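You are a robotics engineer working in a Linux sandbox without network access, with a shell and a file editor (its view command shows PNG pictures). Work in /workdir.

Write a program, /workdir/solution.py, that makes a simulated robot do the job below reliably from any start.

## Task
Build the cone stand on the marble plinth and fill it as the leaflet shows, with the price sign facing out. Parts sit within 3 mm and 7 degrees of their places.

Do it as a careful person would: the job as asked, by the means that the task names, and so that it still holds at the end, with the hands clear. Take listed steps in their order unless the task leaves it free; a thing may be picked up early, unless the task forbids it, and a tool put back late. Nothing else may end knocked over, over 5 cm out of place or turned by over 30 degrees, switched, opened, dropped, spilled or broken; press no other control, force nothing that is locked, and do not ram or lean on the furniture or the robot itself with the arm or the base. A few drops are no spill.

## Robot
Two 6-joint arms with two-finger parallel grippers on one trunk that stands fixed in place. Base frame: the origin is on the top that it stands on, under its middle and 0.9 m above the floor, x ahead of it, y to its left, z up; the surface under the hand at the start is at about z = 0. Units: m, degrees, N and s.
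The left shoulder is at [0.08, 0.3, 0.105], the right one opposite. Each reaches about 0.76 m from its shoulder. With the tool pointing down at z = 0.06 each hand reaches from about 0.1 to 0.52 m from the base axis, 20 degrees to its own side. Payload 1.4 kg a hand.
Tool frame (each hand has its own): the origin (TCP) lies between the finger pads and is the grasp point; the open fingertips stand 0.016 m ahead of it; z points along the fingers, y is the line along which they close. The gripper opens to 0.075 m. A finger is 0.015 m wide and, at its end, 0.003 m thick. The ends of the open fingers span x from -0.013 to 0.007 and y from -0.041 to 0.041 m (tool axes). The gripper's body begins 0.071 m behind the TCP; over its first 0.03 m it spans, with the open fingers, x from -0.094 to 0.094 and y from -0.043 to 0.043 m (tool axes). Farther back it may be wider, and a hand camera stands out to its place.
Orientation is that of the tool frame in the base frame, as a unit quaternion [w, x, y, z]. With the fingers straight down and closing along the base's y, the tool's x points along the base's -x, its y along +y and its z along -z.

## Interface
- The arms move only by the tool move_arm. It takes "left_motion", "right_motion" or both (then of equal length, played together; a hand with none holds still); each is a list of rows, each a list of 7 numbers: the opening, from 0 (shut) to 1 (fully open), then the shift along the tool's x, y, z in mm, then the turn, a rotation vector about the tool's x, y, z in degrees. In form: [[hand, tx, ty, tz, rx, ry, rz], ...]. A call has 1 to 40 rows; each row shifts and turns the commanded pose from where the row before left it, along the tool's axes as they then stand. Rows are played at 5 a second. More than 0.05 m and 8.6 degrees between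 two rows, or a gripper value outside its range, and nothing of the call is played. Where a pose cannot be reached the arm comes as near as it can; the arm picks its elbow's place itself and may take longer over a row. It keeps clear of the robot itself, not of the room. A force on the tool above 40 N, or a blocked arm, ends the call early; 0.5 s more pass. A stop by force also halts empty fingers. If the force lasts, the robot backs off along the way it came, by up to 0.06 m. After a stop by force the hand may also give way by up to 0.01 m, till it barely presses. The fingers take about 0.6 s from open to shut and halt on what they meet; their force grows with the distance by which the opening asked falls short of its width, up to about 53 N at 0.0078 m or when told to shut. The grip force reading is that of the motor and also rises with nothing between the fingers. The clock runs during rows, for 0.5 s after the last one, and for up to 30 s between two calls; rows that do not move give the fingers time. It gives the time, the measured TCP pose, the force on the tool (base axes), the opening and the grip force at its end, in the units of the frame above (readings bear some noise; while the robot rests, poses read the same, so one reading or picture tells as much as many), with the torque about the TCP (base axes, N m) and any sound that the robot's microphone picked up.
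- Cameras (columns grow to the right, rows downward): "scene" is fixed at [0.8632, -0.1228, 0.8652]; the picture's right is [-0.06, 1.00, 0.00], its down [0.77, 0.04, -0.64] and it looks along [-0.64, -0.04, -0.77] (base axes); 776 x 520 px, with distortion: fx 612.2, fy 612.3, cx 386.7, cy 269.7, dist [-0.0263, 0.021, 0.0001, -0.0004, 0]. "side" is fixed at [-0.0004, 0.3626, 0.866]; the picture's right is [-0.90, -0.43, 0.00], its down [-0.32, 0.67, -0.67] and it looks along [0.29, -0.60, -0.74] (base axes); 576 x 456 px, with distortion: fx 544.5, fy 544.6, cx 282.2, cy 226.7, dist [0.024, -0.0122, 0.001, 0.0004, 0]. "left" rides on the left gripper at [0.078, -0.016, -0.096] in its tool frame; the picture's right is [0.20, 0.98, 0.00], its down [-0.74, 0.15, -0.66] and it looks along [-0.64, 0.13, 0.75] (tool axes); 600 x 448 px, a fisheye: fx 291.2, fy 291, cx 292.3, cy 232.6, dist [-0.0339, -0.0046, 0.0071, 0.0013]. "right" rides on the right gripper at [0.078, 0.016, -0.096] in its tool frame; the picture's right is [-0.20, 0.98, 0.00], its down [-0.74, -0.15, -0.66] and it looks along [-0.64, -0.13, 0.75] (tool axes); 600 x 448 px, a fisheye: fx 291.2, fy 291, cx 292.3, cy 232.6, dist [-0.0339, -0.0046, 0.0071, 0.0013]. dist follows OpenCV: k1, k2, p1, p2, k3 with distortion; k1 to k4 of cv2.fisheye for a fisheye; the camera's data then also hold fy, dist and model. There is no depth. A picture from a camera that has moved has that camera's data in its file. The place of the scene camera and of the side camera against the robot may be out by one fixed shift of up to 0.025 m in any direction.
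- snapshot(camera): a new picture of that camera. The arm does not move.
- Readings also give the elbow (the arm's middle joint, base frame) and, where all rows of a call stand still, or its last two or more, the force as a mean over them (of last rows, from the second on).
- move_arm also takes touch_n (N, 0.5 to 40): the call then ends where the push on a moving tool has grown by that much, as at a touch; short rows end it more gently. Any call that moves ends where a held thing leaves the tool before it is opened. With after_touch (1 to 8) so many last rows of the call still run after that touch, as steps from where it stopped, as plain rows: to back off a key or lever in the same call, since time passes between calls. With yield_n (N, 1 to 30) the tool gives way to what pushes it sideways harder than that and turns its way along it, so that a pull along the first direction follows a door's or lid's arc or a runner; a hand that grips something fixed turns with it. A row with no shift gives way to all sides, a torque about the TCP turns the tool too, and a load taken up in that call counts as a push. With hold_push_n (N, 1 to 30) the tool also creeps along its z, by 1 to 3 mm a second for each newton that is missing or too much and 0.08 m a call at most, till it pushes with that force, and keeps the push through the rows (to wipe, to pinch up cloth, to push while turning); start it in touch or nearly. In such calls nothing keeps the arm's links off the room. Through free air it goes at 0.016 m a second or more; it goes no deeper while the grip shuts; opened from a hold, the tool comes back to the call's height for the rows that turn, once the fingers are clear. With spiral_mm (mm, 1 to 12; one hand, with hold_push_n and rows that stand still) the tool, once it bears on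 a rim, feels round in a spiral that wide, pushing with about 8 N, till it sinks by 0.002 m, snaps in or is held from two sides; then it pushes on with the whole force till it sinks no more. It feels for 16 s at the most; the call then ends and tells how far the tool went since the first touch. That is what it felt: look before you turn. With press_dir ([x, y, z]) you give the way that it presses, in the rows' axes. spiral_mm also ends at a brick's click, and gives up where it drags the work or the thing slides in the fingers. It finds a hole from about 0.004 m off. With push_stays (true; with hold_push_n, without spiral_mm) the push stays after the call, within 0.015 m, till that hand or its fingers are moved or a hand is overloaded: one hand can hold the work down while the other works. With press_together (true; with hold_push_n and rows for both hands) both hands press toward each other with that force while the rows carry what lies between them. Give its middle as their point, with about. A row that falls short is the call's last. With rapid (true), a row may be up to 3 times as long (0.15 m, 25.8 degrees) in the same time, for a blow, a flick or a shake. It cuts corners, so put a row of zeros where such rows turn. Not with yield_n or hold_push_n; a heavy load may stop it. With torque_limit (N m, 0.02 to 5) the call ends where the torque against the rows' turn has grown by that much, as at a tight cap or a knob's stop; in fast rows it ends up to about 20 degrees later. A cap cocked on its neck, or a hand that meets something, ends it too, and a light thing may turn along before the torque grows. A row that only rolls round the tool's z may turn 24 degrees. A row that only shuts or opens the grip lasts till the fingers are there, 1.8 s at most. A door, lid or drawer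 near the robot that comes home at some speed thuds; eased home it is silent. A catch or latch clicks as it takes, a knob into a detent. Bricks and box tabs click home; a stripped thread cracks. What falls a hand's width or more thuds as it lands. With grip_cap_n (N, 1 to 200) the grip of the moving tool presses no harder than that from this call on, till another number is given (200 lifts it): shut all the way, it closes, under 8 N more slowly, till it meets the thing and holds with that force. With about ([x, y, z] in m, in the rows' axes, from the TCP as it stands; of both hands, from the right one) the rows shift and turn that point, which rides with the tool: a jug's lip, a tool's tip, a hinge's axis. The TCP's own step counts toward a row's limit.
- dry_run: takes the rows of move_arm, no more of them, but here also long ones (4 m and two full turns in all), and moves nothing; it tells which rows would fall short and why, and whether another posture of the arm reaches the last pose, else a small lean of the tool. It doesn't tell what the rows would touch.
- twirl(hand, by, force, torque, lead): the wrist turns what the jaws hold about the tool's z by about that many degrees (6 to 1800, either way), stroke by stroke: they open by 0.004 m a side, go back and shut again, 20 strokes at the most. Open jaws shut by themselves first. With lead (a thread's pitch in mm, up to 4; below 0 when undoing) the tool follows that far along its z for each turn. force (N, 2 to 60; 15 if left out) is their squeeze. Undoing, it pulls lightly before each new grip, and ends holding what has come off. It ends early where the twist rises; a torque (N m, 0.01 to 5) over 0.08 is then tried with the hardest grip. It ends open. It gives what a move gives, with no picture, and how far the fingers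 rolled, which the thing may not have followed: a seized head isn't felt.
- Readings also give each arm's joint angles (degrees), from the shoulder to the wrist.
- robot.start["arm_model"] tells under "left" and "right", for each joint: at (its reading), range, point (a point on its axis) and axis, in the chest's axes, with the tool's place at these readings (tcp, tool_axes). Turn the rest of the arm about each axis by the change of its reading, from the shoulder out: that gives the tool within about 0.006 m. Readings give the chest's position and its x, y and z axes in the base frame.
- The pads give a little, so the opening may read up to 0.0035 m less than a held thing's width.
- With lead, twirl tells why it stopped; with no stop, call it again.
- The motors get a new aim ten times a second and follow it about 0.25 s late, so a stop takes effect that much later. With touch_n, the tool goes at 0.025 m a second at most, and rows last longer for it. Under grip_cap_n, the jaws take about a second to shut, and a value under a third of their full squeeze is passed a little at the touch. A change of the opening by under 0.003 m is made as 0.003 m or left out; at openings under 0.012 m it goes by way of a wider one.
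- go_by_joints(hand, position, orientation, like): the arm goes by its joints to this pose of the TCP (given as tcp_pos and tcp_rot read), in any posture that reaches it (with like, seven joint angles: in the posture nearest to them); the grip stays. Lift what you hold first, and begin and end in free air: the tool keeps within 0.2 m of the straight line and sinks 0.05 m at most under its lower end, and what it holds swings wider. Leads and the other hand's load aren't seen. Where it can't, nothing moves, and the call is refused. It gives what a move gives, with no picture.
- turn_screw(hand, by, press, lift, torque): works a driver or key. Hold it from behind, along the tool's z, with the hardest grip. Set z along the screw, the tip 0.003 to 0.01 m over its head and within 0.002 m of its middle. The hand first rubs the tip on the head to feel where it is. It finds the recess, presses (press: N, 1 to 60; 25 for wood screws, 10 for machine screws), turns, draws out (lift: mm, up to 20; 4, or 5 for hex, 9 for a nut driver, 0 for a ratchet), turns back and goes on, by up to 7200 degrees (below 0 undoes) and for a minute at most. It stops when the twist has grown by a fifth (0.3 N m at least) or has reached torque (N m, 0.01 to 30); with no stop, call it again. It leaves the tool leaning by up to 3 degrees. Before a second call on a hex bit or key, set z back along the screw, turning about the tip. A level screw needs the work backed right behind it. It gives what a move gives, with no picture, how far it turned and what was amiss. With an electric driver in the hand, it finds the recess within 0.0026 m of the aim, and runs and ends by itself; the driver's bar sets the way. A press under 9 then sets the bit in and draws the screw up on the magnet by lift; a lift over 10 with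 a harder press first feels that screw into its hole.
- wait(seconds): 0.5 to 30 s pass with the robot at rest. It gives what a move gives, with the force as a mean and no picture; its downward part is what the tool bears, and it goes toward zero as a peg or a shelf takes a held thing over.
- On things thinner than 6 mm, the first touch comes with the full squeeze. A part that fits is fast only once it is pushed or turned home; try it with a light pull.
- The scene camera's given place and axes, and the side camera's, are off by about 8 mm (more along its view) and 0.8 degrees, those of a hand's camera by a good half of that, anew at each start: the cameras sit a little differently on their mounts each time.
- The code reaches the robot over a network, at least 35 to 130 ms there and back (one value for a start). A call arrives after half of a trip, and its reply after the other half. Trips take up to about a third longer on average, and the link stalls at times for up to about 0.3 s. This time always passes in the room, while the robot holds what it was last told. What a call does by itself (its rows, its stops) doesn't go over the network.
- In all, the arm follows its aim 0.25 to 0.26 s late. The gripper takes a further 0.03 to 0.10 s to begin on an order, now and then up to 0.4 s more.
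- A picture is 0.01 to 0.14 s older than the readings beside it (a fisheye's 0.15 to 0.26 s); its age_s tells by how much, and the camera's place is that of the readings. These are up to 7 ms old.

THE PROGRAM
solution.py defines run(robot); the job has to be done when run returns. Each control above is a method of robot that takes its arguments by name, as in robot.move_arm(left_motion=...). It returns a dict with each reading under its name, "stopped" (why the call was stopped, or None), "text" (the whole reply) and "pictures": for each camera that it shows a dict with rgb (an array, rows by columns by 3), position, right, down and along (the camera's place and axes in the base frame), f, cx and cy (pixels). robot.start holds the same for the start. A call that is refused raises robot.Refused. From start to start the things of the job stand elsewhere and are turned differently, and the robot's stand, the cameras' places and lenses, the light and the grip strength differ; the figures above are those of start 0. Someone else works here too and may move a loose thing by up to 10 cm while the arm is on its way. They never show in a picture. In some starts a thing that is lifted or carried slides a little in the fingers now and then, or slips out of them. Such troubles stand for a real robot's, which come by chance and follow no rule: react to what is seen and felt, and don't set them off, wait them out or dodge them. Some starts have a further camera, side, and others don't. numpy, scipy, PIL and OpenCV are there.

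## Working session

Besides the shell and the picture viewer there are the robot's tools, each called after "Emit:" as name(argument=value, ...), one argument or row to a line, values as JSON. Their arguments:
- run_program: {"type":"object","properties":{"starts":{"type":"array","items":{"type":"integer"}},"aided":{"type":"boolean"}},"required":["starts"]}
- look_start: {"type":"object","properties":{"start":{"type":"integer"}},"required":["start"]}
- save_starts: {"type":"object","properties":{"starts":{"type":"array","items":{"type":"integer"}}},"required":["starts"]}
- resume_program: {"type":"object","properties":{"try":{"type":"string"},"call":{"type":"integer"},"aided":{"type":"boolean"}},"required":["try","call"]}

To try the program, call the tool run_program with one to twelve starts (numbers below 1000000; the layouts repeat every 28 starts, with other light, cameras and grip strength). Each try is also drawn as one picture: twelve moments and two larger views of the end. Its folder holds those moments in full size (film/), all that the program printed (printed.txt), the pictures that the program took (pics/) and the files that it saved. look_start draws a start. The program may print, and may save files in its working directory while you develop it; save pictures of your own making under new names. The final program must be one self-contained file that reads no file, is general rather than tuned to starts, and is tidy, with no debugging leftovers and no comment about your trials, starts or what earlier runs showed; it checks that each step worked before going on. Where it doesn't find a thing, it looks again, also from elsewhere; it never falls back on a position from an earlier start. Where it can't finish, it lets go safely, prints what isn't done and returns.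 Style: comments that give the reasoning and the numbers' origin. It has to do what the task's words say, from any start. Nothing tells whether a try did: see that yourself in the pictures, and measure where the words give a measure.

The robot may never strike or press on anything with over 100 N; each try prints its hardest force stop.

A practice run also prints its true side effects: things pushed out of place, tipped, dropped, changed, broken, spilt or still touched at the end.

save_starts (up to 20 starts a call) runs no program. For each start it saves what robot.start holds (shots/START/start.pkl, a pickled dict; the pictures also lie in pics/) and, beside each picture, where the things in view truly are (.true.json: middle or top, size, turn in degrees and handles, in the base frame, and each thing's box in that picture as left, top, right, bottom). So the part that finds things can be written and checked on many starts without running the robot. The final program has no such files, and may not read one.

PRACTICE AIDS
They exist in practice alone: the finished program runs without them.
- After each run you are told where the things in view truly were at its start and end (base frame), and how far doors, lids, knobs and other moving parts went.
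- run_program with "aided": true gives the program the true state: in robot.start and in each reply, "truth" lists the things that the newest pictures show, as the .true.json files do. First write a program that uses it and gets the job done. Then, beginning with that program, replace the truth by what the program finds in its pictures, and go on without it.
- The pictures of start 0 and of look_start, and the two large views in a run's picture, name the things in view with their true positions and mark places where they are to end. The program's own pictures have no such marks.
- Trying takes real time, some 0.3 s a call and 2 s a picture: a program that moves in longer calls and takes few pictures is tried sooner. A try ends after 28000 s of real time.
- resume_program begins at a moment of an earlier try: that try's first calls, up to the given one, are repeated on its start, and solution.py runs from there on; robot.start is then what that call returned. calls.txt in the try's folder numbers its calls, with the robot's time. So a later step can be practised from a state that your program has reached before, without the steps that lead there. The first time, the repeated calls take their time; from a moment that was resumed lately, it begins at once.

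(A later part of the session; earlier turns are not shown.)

```bash
cd /workdir && cat src/p1*.py src/p2*.py
```

```text
"""Build the cone stand on the marble plinth and fill it as the leaflet shows.

The leaflet's steps: two uprights into the plinth's end slots, the shelf onto their tabs, the
red, yellow and green cone into the shelf (left to right, seen from the sign's side), and last
the price sign into its slot with the text facing out.

The arms read their own pose wrong by several degrees, while the slots leave half a millimetre
of play. So the program fits the outlines of the known shapes to the pictures of the hand cameras
and the scene camera, and feeds them to one Kalman filter, which learns the errors of both arms
together with the places of all things. Grasps, views and paths are planned on that estimate,
and every pick and every placing is checked in new pictures.

Lengths are in mm and angles in radians; the robot's interface is converted where it is called.
"""
import collections
import copy
import itertools

import cv2
import numpy as np
from numpy.linalg import inv, norm
from scipy.spatial.transform import Rotation

DEG = np.pi / 180
X, Y, Z = np.eye(3)
EYE = np.eye(4)
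RANDOM = np.random.default_rng(1)


class Trouble(Exception):
    """A step did not work; the message says what is amiss."""
    weight = 1  # how much it counts toward giving up


class NotFound(Trouble):
    """A search of the whole table was in vain."""
    weight = 4


# ---------------------------------------------------------------- poses
# Poses are 4 x 4 matrices. All helpers also take stacks of them.

def rotation(vector):
    vector = np.array(vector, float)
    return Rotation.from_rotvec(vector.reshape(-1, 3)).as_matrix().reshape(*vector.shape[:-1], 3, 3)


def pose(R, p):
    R, p = np.asarray(R, float), np.asarray(p, float)
    T = np.zeros(np.broadcast_shapes(R.shape[:-2], p.shape[:-1]) + (4, 4))
    T[..., :3, :3], T[..., :3, 3], T[..., 3, 3] = R, p, 1
    return T


def shift(x, y, z):
    return pose(np.eye(3), np.stack(np.broadcast_arrays(x, y, z), -1))


def turn(axis, angle):
    return pose(rotation(np.multiply.outer(angle, axis)), np.zeros(3))


def motion(step):
    """The pose that a six-vector (shift, rotation vector) stands for."""
    step = np.asarray(step, float)
    return pose(rotation(step[..., 3:]), step[..., :3])


def step_between(A, B):
    """The six-vector that takes pose A to pose B, in A's own axes."""
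    D = inv(A) @ B
    return np.r_[D[:3, 3], Rotation.from_matrix(D[:3, :3]).as_rotvec()]


def is_near(A, B, mm):
    """Whether two poses are within so many mm and 30 degrees of each other."""
    step = step_between(A, B)
    return norm(step[:3]) < mm and norm(step[3:]) < 30 * DEG


def adjoint(T):
    """Converts a small step in T's own axes into the same motion in the outer axes."""
    R = T[:3, :3]
    return np.block([[R, np.cross(T[:3, 3], R.T).T], [np.zeros((3, 3)), R]])


def moved(T, points):
    return points @ np.swapaxes(T[..., :3, :3], -1, -2) + T[..., None, :3, 3]


def unit(v):
    return v / np.maximum(norm(v, axis=-1, keepdims=True), 1e-9)


def dot(a, b):
    return np.einsum('...i,...i', a, b)


def spread(shift_mm, turn_deg):
    """Standard deviations of a pose, each given for all three axes or axis by axis."""
    return np.r_[np.broadcast_to(shift_mm, 3), np.broadcast_to(turn_deg, 3) * DEG]


def straight(A, B, step_mm=12, step_deg=4):
    """Poses on the straight way from A to B, both included."""
    step = step_between(A, B)
    count = int(max(norm(step[:3]) / step_mm, norm(step[3:]) / (step_deg * DEG))) + 1
    return A @ motion(np.linspace(0, 1, count + 1)[:, None] * step)


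# ---------------------------------------------------------------- the arm's build
# Link lengths and joint ranges are those of robot.start["arm_model"], with each joint's zero
# moved so that all joints at zero make the offsets below line up with the base axes.

JOINT_AXES = np.array([Z, Y, Y, Y, X, Z])
LINKS = np.array([[0, 0, 0], [20, 0, 0], [0, 0, 264], [245, 0, 60], [0, 0, -74], [0, 0, 0]], float)
FLANGE = pose(np.diag([-1, 1, -1]), [-44, 0, -166.3])
JOINT_LOW = np.array([-148, -88, -88, -178, -88, -118]) * DEG
JOINT_HIGH = np.array([148, 118, 85, -2, 88, 118]) * DEG
SHOULDERS = {'left': shift(60, 300, 105), 'right': shift(60, -300, 105)}


def link_frames(base, q):
    """The frames of the six joints and of the tool, (..., 7, 4, 4)."""
    T, frames = base, []
    for joint, (axis, link) in enumerate(zip(JOINT_AXES, LINKS)):
        T = T @ pose(rotation(q[..., joint, None] * axis), link)
        frames.append(T)
    return np.stack(frames + [T @ FLANGE], -3)


def joint_angles(base, tool):
    """Joint angles for tool poses, in closed form; NaN where the arm is too short.

    The last two axes meet in a point of the arm's upright plane, which gives the first joint.
    The tool's z then gives the wrist's pitch and yaw, and a triangle shoulder and elbow."""
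    T = inv(base) @ tool @ inv(FLANGE)
    x, y, z = np.moveaxis(T[..., :3, 3], -1, 0)
    heading = np.arctan2(y, x)
    R = rotation(-heading[..., None] * Z) @ T[..., :3, :3]
    yaw = -np.arcsin(np.clip(R[..., 1, 2], -1, 1))
    pitch = np.arctan2(R[..., 0, 2], R[..., 2, 2])
    roll = np.arctan2(R[..., 1, 0], R[..., 1, 1])
    out = np.hypot(x, y) - LINKS[1, 0] - LINKS[4, 2] * np.sin(pitch)
    up = z - LINKS[4, 2] * np.cos(pitch)
    upper, fore = norm(LINKS[2]), norm(LINKS[3])
    cosine = (out ** 2 + up ** 2 - upper ** 2 - fore ** 2) / (2 * upper * fore)
    bend = np.where(abs(cosine) <= 1, np.arccos(np.clip(cosine, -1, 1)), np.nan)
    shoulder = np.arctan2(out, up) - np.arctan2(fore * np.sin(bend), upper + fore * np.cos(bend))
    elbow = bend - np.arctan2(LINKS[3, 0], LINKS[3, 2])
    return np.stack([heading, shoulder, elbow, pitch - shoulder - elbow, yaw, roll], -1)


def joint_room(q):
    """How far the tightest joint is from its end; a nearly straight elbow counts as an end."""
    straight_elbow = 12 * DEG - np.arctan2(LINKS[3, 0], LINKS[3, 2])
    room = np.minimum(np.minimum(q - JOINT_LOW, JOINT_HIGH - q).min(-1), q[..., 2] - straight_elbow)
    return np.nan_to_num(room, nan=-1)


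def weight_torques(frames):
    """Torque (N m) of the arm's own weight about each joint; the masses (kg) are rough guesses
    that only set the shape of the sag, whose size the filter learns."""
    p = frames[:, :3, 3] / 1000
    axes = np.einsum('jab,jb->ja', frames[:6, :3, :3], JOINT_AXES)
    masses = [(1, 1.2, (p[1] + p[2]) / 2), (2, 1.0, (p[2] + p[3]) / 2), (3, 0.4, p[4]),
              (5, 0.9, p[5] - 0.06 * axes[5])]
    torques = np.zeros(6)
    for last, mass, centre in masses:
        torques[:last + 1] += dot(np.cross(centre - p[:last + 1], -9.8 * mass * Z), axes[:last + 1])
    return torques


# The robot's bulk as balls (x, y, z, radius), for clearance and for what hides what. The sizes
# are those of the task's description, filled in from pictures of one hand taken by the other.
GAP_OPEN = 75.0
FINGER_SECTIONS = [(13.5, -2, 3), (8, -7, 3.5), (2, -12, 4), (-5, -18, 5), (-13, -26, 6.5),
                   (-22, -35, 9.5), (-33, -47, 14), (-45, -66, 19), (-58, -92, 23)]  # z, back, thick
FINGER = np.array([(x, thick / 2, z, thick / 2 + 0.3) for z, back, thick in FINGER_SECTIONS
                   for x in np.linspace(back + thick / 2, 8 - thick / 2,
                                        int((8 - back) / max(6, 1.2 * thick)) + 1)]
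                  + [(4, thick - 4, z, 4.5) for z, back, thick in FINGER_SECTIONS[-4:]])
PALM = np.array([(x, y, -78, 18) for x in (-74, -52, -30, -9) for y in (-25, 0, 25)]
                + [(-44, 0, z, 33) for z in (-105, -135, -165)]
                + [(x, 0, -118, 12) for x in (0, 20, 40, 60)] + [(90, 0, -113, 24)], float)
ARM_BALLS = ([(0, (0, 0, z), 42) for z in (-70, -30)]
             + [(1, (0, 0, z), 40) for z in np.linspace(0, 264, 7)]
             + [(2, (x, 0, 60), 36) for x in np.linspace(10, 245, 7)]
             + [(3, (0, 0, -40), 38), (3, (30, 0, -74), 38), (3, (65, 0, -74), 38)])  # frame, centre, radius


def hand_balls(side, gap):
    """The balls of a hand in its tool frame; the fingers come first."""
    finger = FINGER + [0, gap / 2, 0, 0]
    palm = PALM.copy()
    palm[:, 1] += (-16 if side == 'left' else 16) * np.clip((palm[:, 0] + 9) / 99, 0, 1)
    return np.vstack([finger, finger * [1, -1, 1, 1], palm])


def arm_balls(frames):
    index, centres, radii = (np.array(column) for column in zip(*ARM_BALLS))
    at = moved(frames[..., index, :, :], centres[:, None, :].astype(float))[..., 0, :]
    return np.concatenate([at, np.broadcast_to(radii[:, None], at.shape[:-1] + (1,))], -1)


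def moved_balls(T, balls):
    at = moved(T, balls[:, :3])
    return np.concatenate([at, np.broadcast_to(balls[:, 3:], at.shape[:-1] + (1,))], -1)


# ---------------------------------------------------------------- the things' shapes
# All measures were fitted to pictures of the parts from many sides.

WHITE, DARK, WOOD, PINK, RED, YELLOW, GREEN = range(7)
ON_EDGE = turn(X, 90 * DEG)  # stands an outline up: its second axis becomes z
HALF_TURN = turn(Z, np.pi)


class Solid:
    """An outline with holes and its distance field. It is extruded to its thickness, or,
    without one, turned about its second axis."""

    def __init__(self, rings, thickness=None, frame=EYE):
        self.rings = [np.array(ring, float) for ring in rings]
        self.thickness, self.frame = thickness, frame
        low, high = self.rings[0].min(0), self.rings[0].max(0)
        half = thickness / 2 if thickness else high[0]
        self.low, self.high = np.r_[low, -half], np.r_[high, half]
        self.pixel, self.corner = max(0.25, (high - low).max() / 600), low - 12
        mask = np.zeros(((high - low + 24) / self.pixel).astype(int)[::-1], np.uint8)
        cv2.fillPoly(mask, [np.rint((ring - self.corner) / self.pixel * 16).astype(np.int32)
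                            for ring in self.rings], 1, shift=4)
        self.field = self.pixel * (cv2.distanceTransform(1 - mask, cv2.DIST_L2, 5)
                                   - cv2.distanceTransform(mask, cv2.DIST_L2, 5))

    def box_distance(self, points):
        beyond = np.maximum(self.low - points, points - self.high)
        return norm(np.maximum(beyond, 0), axis=-1) + np.minimum(beyond.max(-1), 0)

    def distance(self, points):
        """Signed distance of points given in the solid's own frame."""
        u, v, w = np.moveaxis(points, -1, 0)
        if not self.thickness:
            u = np.hypot(u, w)
        rows, columns = self.field.shape
        flat = self.field[np.clip((v - self.corner[1]) / self.pixel + 0.5, 0, rows - 1).astype(int),
                          np.clip((u - self.corner[0]) / self.pixel + 0.5, 0, columns - 1).astype(int)]
        if self.thickness:
            deep = abs(w) - self.thickness / 2
            flat = np.where((flat > 0) & (deep > 0), np.hypot(flat, deep), np.maximum(flat, deep))
        return np.maximum(flat, self.box_distance(points))

    def blocks(self, eye, points):
        """Which of the sight lines from the eye to the points pass through the solid."""
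        ray = points - eye
        ends = (np.array([self.low, self.high])[:, None] - eye) / np.where(ray == 0, 1e-9, ray)
        enter = np.maximum(ends.min(0).max(-1), 0)
        leave = np.minimum(ends.max(0).min(-1), 1 - 1.5 / norm(ray, axis=-1))
        hit = enter < leave
        along = np.linspace(enter[hit], leave[hit], 14)[1:-1, :, None]
        hit[hit] = self.distance(eye + along * ray[hit]).min(0, initial=1) < -0.5
        return hit

    def balls(self):
        """Balls that fill the solid, for its clearance while it is carried."""
        if not self.thickness:
            heights = np.linspace(self.low[1] + 2, self.high[1] - 8, 14)
            centres = np.outer(heights, Y)
            radii = np.maximum(-self.distance(centres), 2) + 1
        else:
            half = self.thickness / 2
            axes = [np.linspace(low + half, high - half, int((high - low) / (3.5 * half)) + 2)
                    for low, high in zip(self.low[:2], self.high[:2])]
            centres = np.array(list(itertools.product(*axes, [0])))
            centres = centres[self.distance(centres) < 1]
            radii = np.full(len(centres), half)
        return np.c_[moved(self.frame, centres), radii]


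def disc(radius, x=0, y=0):
    angles = np.linspace(0, 2 * np.pi, 64, endpoint=False)
    return radius * np.c_[np.cos(angles), np.sin(angles)] + [x, y]


def oblong(width, height, x=0, y=0, corner=0):
    """A rectangle, counter-clockwise, with rounded corners if a radius is given."""
    signs = np.array([(1, 1), (-1, 1), (-1, -1), (1, -1)])
    centres = signs * [width / 2 - corner, height / 2 - corner] + [x, y]
    return np.repeat(centres, 16, 0) + disc(corner) if corner else centres


def mirrored(half):
    """The whole outline of a right half that is listed from bottom to top."""
    half = np.array(half, float)
    return np.vstack([half, half[::-1] * [-1, 1]])


def block(size, centre):
    return Solid([oblong(*size[:2])], size[2], shift(*centre))


# When an edge shows: as part of the silhouette; the same, but not beyond a face that is seen at a
# glancing angle; whenever its face shows; the same, even at a glancing angle; or as the
# silhouette of its wall alone, while the face is turned away.
SILHOUETTE, NOT_GLANCING, WITH_FACE, EVEN_GLANCING, WITHOUT_FACE = range(5)


def ring_edges(ring, spacing, frame, level, face, colour, when, hole=False):
    """Samples along a ring that lies at a level of a frame, on a face that looks up or down.

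    A row holds the point, the normal of that face, the normal of the wall beside it, when the
    edge shows, and its inner colour."""
    sides = np.roll(ring, -1, 0) - ring
    lengths = norm(sides, axis=1)
    ends = np.cumsum(lengths)
    count = max(int(ends[-1] / spacing), 8)
    arcs = (np.arange(count) + 0.5) * ends[-1] / count
    side = np.searchsorted(ends, arcs)
    along = unit(sides)
    points = ring[side] + along[side] * (arcs - ends[side] + lengths[side])[:, None]
    sharp = ring[dot(along, np.roll(along, 1, 0)) < 0.85]
    keep = norm(points[:, None] - sharp, axis=2).min(1, initial=9) > 1.2  # corners blur
    walls = np.c_[along[side, 1], -along[side, 0], np.zeros(count)] * (-1 if hole else 1)
    return np.c_[moved(frame, np.c_[points, np.full(count, level)]),
                 np.tile(face * frame[:3, 2], (count, 1)), walls @ frame[:3, :3].T,
                 np.full(count, when), np.full(count, colour)][keep]


def solid_edges(solid, spacing, colour, rings=(0,), faces=(1, -1), when=SILHOUETTE):
    return np.vstack([ring_edges(solid.rings[ring], spacing, solid.frame, face * solid.thickness / 2,
                                 face, colour, when, hole=ring > 0)
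                      for ring in rings for face in faces])


def corner_edges(solid, colour):
    """Samples on the short edges that run across a plate at its outer corners."""
    ring, R = solid.rings[0], solid.frame[:3, :3]
    along = unit(np.roll(ring, -1, 0) - ring)
    walls = np.c_[along[:, 1], -along[:, 0], np.zeros(len(ring))]
    before = np.roll(walls, 1, 0)
    return np.array([np.r_[moved(solid.frame, np.array([[*ring[i], level]]))[0], R @ before[i],
                           R @ unit(walls[i] - before[i] * dot(walls[i], before[i])), SILHOUETTE, colour]
                     for i in np.flatnonzero(np.cross(before, walls)[:, 2] > 0.7)
                     for level in (-solid.thickness / 5, solid.thickness / 5)])


class Shape:
    """What is known of a kind of thing.

    edges: the samples that are fitted to pictures; those that are telling fix its size.
    creases: points along all edges of its solids, fitted or not.
    rests: the poses in which it lies or stands on a surface at z = 0.
    symmetries: the turns that leave it looking the same.
    twin: the turn that leaves it looking most nearly the same.
    patches: for each colour that it may turn to the eye, inner points with weights; a point
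    whose weight is negative lacks the colour.
    roughness: how far (mm) even a perfect fit of this model may be off."""

    def __init__(self, colour, solids, edges, rests=(EYE,), symmetries=(EYE,), twin=HALF_TURN, roughness=0.15):
        self.colour, self.solids, self.twin = colour, solids, twin
        self.size = norm(solids[0].high - solids[0].low)
        self.roughness = np.diag(spread(roughness, 1.5 * roughness / self.size / DEG) ** 2)
        self.edges = np.vstack(edges)
        self.when, self.colours = self.edges[:, 9:].T.astype(int)
        self.telling = np.ones(len(self.edges), bool)
        # An edge that runs away from the eye is short in the picture, so fewer of its samples count.
        self.dither = np.arange(len(self.edges)) * 0.618 % 1 * 0.7
        self.rests, self.symmetries = np.array(rests), np.array(symmetries)
        self.balls = solids[0].balls()
        self.patches = {colour: np.c_[self.balls[:, :3], np.ones(len(self.balls))]}
        self.creases = np.vstack([np.zeros((0, 3))] + [solid_edges(solid, 1.5, colour, range(len(solid.rings)))[:, :3]
                                                       for solid in solids if solid.thickness])

    def colour_toward(self, eye):
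        return self.colour

    def outline(self, eye, pick=slice(None)):
        """The edge samples as seen from an eye in the shape's frame: their points, the directions
        across them that lead away from their colour, and whether they face the eye."""
        points, face, wall = np.split(self.edges[pick, :9], 3, 1)
        ray = unit(points - eye[..., None, :])
        a, b = dot(ray, face), dot(ray, wall)
        across = unit(abs(a)[..., None] * wall - (np.sign(a) * b)[..., None] * face)
        showing = np.choose(self.when[pick], [(a < 0) != (b < 0), np.where(b < 0, a >= 0, a < -0.25),
                                              a < -0.2, a < -0.04, (a > -0.04) & (b < 0)])
        return np.broadcast_to(points, ray.shape), across, showing & (np.hypot(a, b) > self.dither[pick])


class ConeShape(Shape):
    """A paper cone with a white band and snacks on top; z runs from the tip to the rim."""
    SLOPE, TIP, RIM, TOP = 0.2195, -66.5, 50.5, 66.5  # heights from the middle of the whole
    RIM_RADIUS = 28

    def __init__(self, colour):
        body = Solid([mirrored([(self.radius(self.TIP), self.TIP), (self.RIM_RADIUS, self.RIM),
                                (19, self.TOP)])], frame=ON_EDGE)
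        heights = np.r_[np.arange(self.TIP + 4, 31, 3.5), 42, 45, 48]
        flanks = np.zeros((2 * len(heights), 11))
        flanks[:, 2], flanks[:, 1], flanks[:, 10] = np.repeat(heights, 2), np.tile([1, -1], len(heights)), colour
        self.flank_count = len(flanks)
        lean = np.arctan(self.SLOPE)
        lying = shift(0, 0, self.radius(0) * np.cos(lean)) @ turn(Y, 90 * DEG - lean)
        hoops = [self.hoop(34, 1, colour), self.hoop(39, -1, colour), self.hoop(self.RIM, 1, colour),
                 self.hoop(self.RIM, 1, colour, WITHOUT_FACE)]
        super().__init__(colour, [body], [flanks, *hoops], [lying, shift(0, 0, -self.TIP)],
                         turn(Z, np.arange(0, 360, 15) * DEG), inv(lying) @ HALF_TURN @ lying, roughness=0.5)
        self.telling[:self.flank_count] = False  # its flanks would fit a cone of any size

    def radius(self, height):
        return self.RIM_RADIUS + self.SLOPE * (height - self.RIM)

    def hoop(self, height, way, colour, when=WITH_FACE):
        """Samples on a circle where the paper's colour ends, going up (way = 1) or down."""
        out = np.c_[disc(1)[::2], np.zeros(32)]
        return np.c_[out * self.radius(height) + height * Z, unit(out - self.SLOPE * Z),
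                     way * unit(out * self.SLOPE + Z), np.full(32, when), np.full(32, colour)]

    def outline(self, eye, pick=slice(None)):
        """The two flanks run where the sight lines graze the cone, so they move with the eye."""
        points, across, showing = (np.array(part) for part in super().outline(eye, pick))
        flank = np.arange(len(self.edges))[pick] < self.flank_count
        side, height = self.edges[pick][flank][:, 1:3].T
        x, y, z = np.moveaxis(eye[..., None, :], -1, 0)
        cosine = self.radius(z) / np.maximum(np.hypot(x, y), 1e-6)
        angle = np.arctan2(y, x) + side * np.arccos(np.clip(cosine, -1, 1))
        out = np.stack([np.cos(angle), np.sin(angle), 0 * angle], -1)
        points[..., flank, :] = out * self.radius(height)[:, None] + np.outer(height, Z)
        across[..., flank, :] = unit(out - self.SLOPE * Z)
        showing[..., flank] = abs(cosine) < 0.9
        return points, across, showing


PLINTH_TOP = 22
SLOT_X, ROW_Y, CONE_PITCH, SIGN_Y = 115, 14, 68, -40  # the plinth's holes; the sign's side is -y
UPRIGHT_FOOT, UPRIGHT_SHOULDER = -30.25, 25.75  # heights of the upright's ledges above its middle
SIGN_FOOT = -12.25


def plinth_shape():
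    body = Solid([oblong(270, 116, corner=4), oblong(24.8, 6.8, 0, SIGN_Y)]
                 + [oblong(6.8, 40.8, x, ROW_Y) for x in (-SLOT_X, SLOT_X)]
                 + [disc(7, x, ROW_Y) for x in (-CONE_PITCH, 0, CONE_PITCH)],
                 PLINTH_TOP, shift(0, 0, PLINTH_TOP / 2))
    return Shape(WHITE, [body], [solid_edges(body, 9, WHITE, faces=[1], when=WITH_FACE),
                                 solid_edges(body, 4, WHITE, range(1, 7), [1], WITH_FACE)])


def upright_shape():
    along = np.linspace(-1, 1, 21)
    waist = np.c_[19.3 + 8.7 * along ** 2, np.linspace(UPRIGHT_FOOT, UPRIGHT_SHOULDER, 21)]
    body = Solid([mirrored([(20, -43.75), (20, UPRIGHT_FOOT), *waist, (14, UPRIGHT_SHOULDER), (14, 43.75)])],
                 6, ON_EDGE)
    return Shape(PINK, [body], [solid_edges(body, 2.5, PINK), corner_edges(body, PINK)],
                 [shift(0, 0, 3) @ ON_EDGE], [EYE, HALF_TURN], twin=turn(Y, np.pi))


def shelf_shape():
    body = Solid([oblong(260, 58, corner=10)] + [disc(21, x) for x in (-CONE_PITCH, 0, CONE_PITCH)]
                 + [oblong(6.8, 28.8, x) for x in (-SLOT_X, SLOT_X)], 8)
    return Shape(WHITE, [body], [solid_edges(body, 6, WHITE, range(4)),
                                 solid_edges(body, 4, WHITE, (4, 5), when=WITH_FACE)],
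                 [shift(0, 0, 4)], [EYE, HALF_TURN, turn(X, np.pi), turn(Y, np.pi)])


class SignShape(Shape):
    """The text is on a black panel on the face that looks along -y. The panel's wooden frame is
    1.5 mm wide and looks black too in shade, so the middle of the frame serves as its edge.
    At a glancing angle, the varnish mirrors what lies beyond it."""
    PANEL_Z = 6.75

    def __init__(self):
        body = Solid([mirrored([(12, -25.75), (12, SIGN_FOOT), (29, SIGN_FOOT), (29, 25.75)])], 6, ON_EDGE)
        wood = solid_edges(body, 2.2, WOOD, when=NOT_GLANCING)
        wood[(wood[:, 1] < 0) & (wood[:, 2] > SIGN_FOOT - 0.1), 9] = WITHOUT_FACE
        panel = ring_edges(oblong(56.5, 36.5, 0, self.PANEL_Z), 2.2, ON_EDGE, 3, 1, DARK, EVEN_GLANCING)
        super().__init__(WOOD, [body], [wood, corner_edges(body, WOOD), panel],
                         [shift(0, 0, 3) @ turn(X, way * 90 * DEG) for way in (1, -1)],
                         twin=shift(0, 0, 2 * self.PANEL_Z) @ turn(Y, np.pi), roughness=0.25)
        # The white row of text between blank ones tells the panel from a dark table or a shadow.
        self.patches[DARK] = np.array([(x, -3, z, weight) for z, weight in ((13, -1.5), (6, 1), (-6.5, 1))
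                                       for x in np.linspace(-19, 19, 10)])

    def colour_toward(self, eye):
        return np.where(eye[..., 1] < 0, DARK, WOOD)


BOARD_TOP, HOLDER_TOP = 10, 24
RACK_X, RACK_HOLES, RACK_TOP = -30, (0, -85, 85), 60


def parts_board_shape():
    """A board with a slotted holder for the uprights and the sign, and two bearers for the shelf."""
    base = block((260, 280, BOARD_TOP), (0, 0, BOARD_TOP / 2))
    holder = Solid([oblong(50, 250, corner=3), oblong(26, 8, 0, 100), oblong(8, 42, 0, 10), oblong(8, 42, 0, -80)],
                   14, shift(70, 0, 17))
    return Shape(WOOD, [base, holder] + [block((70, 10, 14), (-50, y, 17)) for y in (-95, 95)],
                 [solid_edges(base, 9, WOOD)], roughness=0.5)


def cone_board_shape():
    """A board with a rack, whose three holes look black."""
    base = block((260, 280, BOARD_TOP), (0, 0, BOARD_TOP / 2))
    rack = Solid([oblong(56, 250)] + [disc(14.5, 0, y) for y in RACK_HOLES], 50, shift(RACK_X, 0, 35))
    holes = [ring_edges(disc(14.5, RACK_X, y), 4, EYE, RACK_TOP, 1, DARK, WITH_FACE) for y in RACK_HOLES]
    return Shape(WOOD, [base, rack], [solid_edges(base, 9, WOOD)] + holes, roughness=0.5)


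def leaflet_shape():
    """A card that leans back on a stand and faces -y."""
    card = Solid([oblong(420, 300, 0, 150)], 3, shift(0, -95.5, 5) @ turn(X, 60.3 * DEG))
    stand = Solid([[(-92, 0), (97, 0), (40, 225)]], 270, turn(Z, 90 * DEG) @ ON_EDGE)
    return Shape(WHITE, [card, stand], [solid_edges(card, 9, WHITE, faces=[1], when=WITH_FACE)], roughness=3)


def cap_shape():
    body = Solid([disc(16)], 14, shift(0, 0, 7))
    return Shape(WHITE, [body], [solid_edges(body, 2.5, WHITE)], roughness=1)
```

```bash
cd /workdir && cat src/p3*.py
```

```text
# ---------------------------------------------------------------- what is believed

class Belief:
    """A Kalman filter over the arms' errors and the things' poses.

    Each member keeps its own mean, takes corrections by nudge() and tells by sensitivity() how
    the filter's variables move it (as a motion in the base axes). The covariance is kept here."""

    def __init__(self):
        self.members, self.cov = [], np.zeros((0, 0))

    def add(self, member, deviations):
        member.slot = slice(len(self.cov), len(self.cov) + len(deviations))
        self.members.append(member)
        self.cov = np.pad(self.cov, (0, len(deviations)))
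        self.cov[member.slot, member.slot] = np.diag(np.square(deviations))

    def fade(self, member, kept, deviations):
        """Keeps only a share of what is known of each variable; the rest is new doubt."""
        self.cov[member.slot] *= np.reshape(kept, (-1, 1))
        self.cov[:, member.slot] *= kept
        self.cov[member.slot, member.slot] += np.diag((1 - np.square(kept)) * np.square(deviations))

    def relation(self, viewer, thing):
        """The thing's pose in the viewer's frame, and how the variables move it (in its axes)."""
        count, T = len(self.cov), thing.pose
        return inv(viewer.pose) @ T, adjoint(inv(T)) @ (thing.sensitivity(count) - viewer.sensitivity(count))

    def doubt(self, viewer, thing):
        """The same pose with its covariance."""
        T, H = self.relation(viewer, thing)
        return T, H @ self.cov @ H.T + np.diag(spread(0.02, 0.01) ** 2)

    def surprise(self, viewer, thing, fit):
        """How far a fitted pose is from the believed one, in squared standard deviations."""
        T, cov = self.doubt(viewer, thing)
        away = step_between(fit.seen, T)
        return away @ np.linalg.solve(np.eye(6) + fit.information @ cov, fit.information @ away)

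    def correct(self, viewer, thing, fit):
        """Takes in a fitted pose. The step is repeated, as first errors are far from linear."""
        total, seen, information = np.zeros(len(self.cov)), fit.seen, fit.information
        for _ in range(3):
            T, H = self.relation(viewer, thing)
            gain = self.cov @ H.T @ inv(np.eye(6) + information @ H @ self.cov @ H.T) @ information
            step = gain @ (H @ total - step_between(seen, T)) - total
            total += step
            for member in self.members:
                member.nudge(step[member.slot])
        self.cov -= gain @ H @ self.cov
        self.cov = (self.cov + self.cov.T) / 2


class Body:
    """A member of the filter with a pose in the frame of what carries it: an arm, a thing or the table."""

    def __init__(self, belief):
        self.belief, self.carrier, self.local = belief, None, None
        belief.add(self, np.zeros(6))

    @property
    def known(self):
        return self.local is not None and (not isinstance(self.carrier, Body) or self.carrier.known)

    @property
    def pose(self):
        return self.carrier.pose @ self.local if self.carrier else self.local

    def scatter(self, deviations):
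        """The covariance of the pose, for deviations along and about the carrier's axes."""
        A = np.kron(np.eye(2), self.local[:3, :3].T) * deviations
        return A @ A.T

    def hand_over(self, carrier, deviations):
        """Leaves the body where it is, but has something else carry it."""
        self.put(carrier, inv(carrier.pose) @ self.pose if carrier else self.pose, deviations)

    def loosen(self, deviations):
        self.belief.cov[self.slot, self.slot] += self.scatter(deviations)

    def put(self, carrier, local, deviations):
        self.carrier, self.local = carrier, local
        self.belief.fade(self, np.zeros(6), np.zeros(6))
        self.loosen(deviations)

    def nudge(self, step):
        if self.local is not None:
            self.local = self.local @ motion(step)

    def sensitivity(self, count):
        J = self.carrier.sensitivity(count) if self.carrier else np.zeros((6, count))
        J[:, self.slot] += adjoint(self.pose)
        return J


class Thing(Body):
    """flat: it always stands level on the table.
    misses: in how many pictures it has failed to show since it was last seen.
    confirmed: a second picture has shown it where it was found.
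    seats: the places that are made for it, and where it is looked for first.
    last_spot: where it was when it was last relied on, if it has gone astray since."""

    def __init__(self, belief, name, shape, flat):
        super().__init__(belief)
        self.name, self.shape, self.flat = name, shape, flat
        self.misses, self.confirmed, self.seats, self.last_spot = 0, False, [], None

    @property
    def held(self):
        return isinstance(self.carrier, Arm)

    @property
    def balls(self):
        return moved_balls(self.pose, self.shape.balls)

    @property
    def is_sure(self):
        """Whether it can be relied on to be where it is believed; one poor picture is forgiven."""
        return self.known and self.confirmed and self.misses < 2

    @property
    def leeway(self):
        """What a nudge or a slide may change. Between the pads, a plate can only move within
        their plane; a round thing can also roll a little."""
        if self.flat:
            return spread((4, 4, 0), (0, 0, 2))
        across = (0.03 if self.shape.solids[0].thickness else 0.4) if self.held else 1
        return spread(3, 500 / self.shape.size) * [1, across, 1, across, 1, across]

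    @property
    def last_place(self):
        """Where a search should begin; None for a thing that has never been seen for sure."""
        return self.pose[:2, 3] if self.known and (self.confirmed or self.carrier) else self.last_spot

    def lose(self):
        self.last_spot, self.carrier, self.local = self.last_place, None, None
        self.misses, self.confirmed = 0, False


class Arm:
    """An arm as it truly stands: its joint readings plus the errors that the filter learns."""
    BASE, OFFSET, SAG, PLAY, MOUNT = (slice(i, i + 6) for i in range(0, 30, 6))
    # The task gives 2 to 6 degrees for the hand, and about 5 mm and 0.5 degrees for its camera.
    # PLAY is backlash and all else that changes from one posture to the next.
    DEVIATIONS = np.r_[spread(4, 1.2), np.array([1, 1.5, 1.5, 2, 2, 4]) * DEG,
                       np.array([0, 0.15, 0.2, 1, 1, 0]) * DEG,
                       np.array([0.12, 0.1, 0.1, 0.15, 0.15, 0.2]) * DEG, spread((4, 4, 9), 0.4)]

    def __init__(self, belief, side, start):
        self.belief, self.side = belief, side
        self.errors = np.zeros(30)
        belief.add(self, self.DEVIATIONS)
        self.q, self.held = None, None
        self.setbacks = []  # tool poses at which a step has failed
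        self.take(start)
        self.command, self.grip = self.read, min(self.gap / GAP_OPEN, 1)
        self.camera = HandCamera(self, start['pictures'][side])

    def take(self, reply):
        """Takes over the readings of a reply."""
        w, x, y, z = reply[self.side + '_tcp_rot']
        self.read = pose(Rotation.from_quat([x, y, z, w]).as_matrix(),
                         np.multiply(reply[self.side + '_tcp_pos'], 1000))
        self.gap = 1000 * reply[self.side + '_finger_gap']
        q = joint_angles(SHOULDERS[self.side], self.read)
        if np.isnan(q).any():  # rounding can put a stretched arm just out of its own reach
            q = np.delete(reply[self.side + '_joint angles'], 2) * DEG - np.array([0, 0, 90, 90, 90, 0]) * DEG
            q *= [-1, 1, 1, 1, 1, 1] if self.side == 'left' else [1, 1, 1, 1, -1, -1]
        if self.q is not None:
            change = np.maximum(abs(q - self.q) - 0.05 * DEG, 0)  # less is the readings' rounding
            kept = np.ones(30)
            kept[self.PLAY] = np.exp(-change / (1.5 * DEG) - norm(change) / (20 * DEG))
            self.errors *= kept
            self.belief.fade(self, kept, self.DEVIATIONS)
        self.q = q
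        self.nudge(0)

    def strain(self, times):
        """Forgets the play, and allows so many times more of it: a touch bends the arm unseen."""
        kept = np.ones(30)
        kept[self.PLAY] = 0
        self.belief.fade(self, kept, times * self.DEVIATIONS)
        self.nudge(self.errors * (kept - 1))

    def nudge(self, step):
        self.errors += step
        self.base = SHOULDERS[self.side] @ motion(self.errors[self.BASE])
        self.frames = link_frames(self.base, self.q + self.joint_errors(self.q))
        self.pose = self.frames[6]

    def joint_errors(self, q):
        torques = weight_torques(link_frames(EYE, q))
        return self.errors[self.OFFSET] + self.errors[self.SAG] * torques + self.errors[self.PLAY]

    def sensitivity(self, count, frames=None):
        frames = self.frames if frames is None else frames
        axes = np.einsum('jab,jb->ja', frames[:6, :3, :3], JOINT_AXES)
        joints = np.c_[np.cross(frames[:6, :3, 3], axes), axes].T
        J = np.zeros((6, count))
        J[:, self.slot] = np.c_[adjoint(self.base), joints, joints * weight_torques(frames), joints,
                                np.zeros((6, 6))]
        return J

    def posture(self, tool):
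        """The true joint angles that put the tool at these poses."""
        return joint_angles(self.base, tool)

    def room(self, posture):
        """How far these postures are from the joints' ends, which hold for the readings."""
        return joint_room(posture - self.errors[self.OFFSET])

    def reading_for(self, posture):
        """What the tool's pose will read in this true posture."""
        return link_frames(SHOULDERS[self.side], posture - self.joint_errors(posture))[6]

    def balls(self):
        return np.vstack([moved_balls(self.pose, hand_balls(self.side, self.gap)), arm_balls(self.frames)])


class Camera:
    """A lens in the model of cv2.fisheye: the radius in the picture is a polynomial of the angle."""

    def __init__(self, name, shot):
        self.name = name
        self.given = pose(np.array([shot['right'], shot['down'], shot['along']]).T, np.multiply(shot['position'], 1000))
        self.focal = np.array([shot['f'], shot['fy']], np.float32)
        self.centre = np.array([shot['cx'], shot['cy']], np.float32)
        self.size = np.array(shot['rgb'].shape[1::-1])
        self.bend, self.rim = np.array(shot['dist'], np.float32), 307  # a fisheye is black from 314 px out
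        if shot['model'] != 'fisheye':  # over its narrow field, an ordinary lens fits the same model
            angles = np.linspace(0.01, 0.8, 50)
            flat, (k1, k2) = np.tan(angles), shot['dist'][:2]
            stretch = flat * (1 + k1 * flat ** 2 + k2 * flat ** 4) / angles - 1
            self.bend = np.linalg.lstsq(angles[:, None] ** [2, 4, 6, 8], stretch)[0].astype(np.float32)
            self.rim = np.inf

    def project(self, points):
        points = np.asarray(points, np.float32)
        off_axis = np.hypot(points[..., 0], points[..., 1]) + 1e-9
        angle = np.arctan2(off_axis, points[..., 2])
        square, k = np.minimum(angle * angle, 2), self.bend
        scale = angle * (1 + square * (k[0] + square * (k[1] + square * (k[2] + square * k[3])))) / off_axis
        return points[..., :2] * scale[..., None] * self.focal + self.centre

    def rays(self, pixels):
        flat = (pixels - self.centre) / self.focal
        angles = np.linspace(0, 1.4, 200)
        radii = (self.project(np.c_[np.sin(angles), 0 * angles, np.cos(angles)])[:, 0]
                 - self.centre[0]) / self.focal[0]
        angle = np.interp(norm(flat, axis=-1), radii, angles)
        return np.c_[unit(flat) * np.sin(angle)[:, None], np.cos(angle)]

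    def resolves(self, shape, poses):
        """Whether a shape at these poses in the camera's frame spans enough pixels to be told."""
        return self.focal[0] * shape.size > 40 * norm(poses[..., :3, 3], axis=-1)

    def covers(self, pixels):
        """Which pixels lie well inside the picture."""
        u, v = pixels[..., 0], pixels[..., 1]
        return ((u > 3) & (v > 3) & (u < self.size[0] - 4) & (v < self.size[1] - 4)
                & ((u - self.centre[0]) ** 2 + (v - self.centre[1]) ** 2 < self.rim ** 2))


class FixedCamera(Camera, Body):
    """The camera that overlooks the table; the task gives its place to about 2 cm and 0.8 degrees."""

    def __init__(self, belief, name, shot):
        Camera.__init__(self, name, shot)
        Body.__init__(self, belief)
        self.put(None, self.given, spread(15, 0.7))


class HandCamera(Camera):

    def __init__(self, arm, shot):
        super().__init__(arm.side, shot)
        self.arm, self.given_mount = arm, inv(arm.read) @ self.given

    @property
    def mount(self):
        return self.given_mount @ motion(self.arm.errors[Arm.MOUNT])

    @property
    def pose(self):
        return self.arm.pose @ self.mount

    def sensitivity(self, count, frames=None):
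        frames = self.arm.frames if frames is None else frames
        J = self.arm.sensitivity(count, frames)
        J[:, self.arm.slot][:, Arm.MOUNT] = adjoint(frames[6] @ self.mount)
        return J
```

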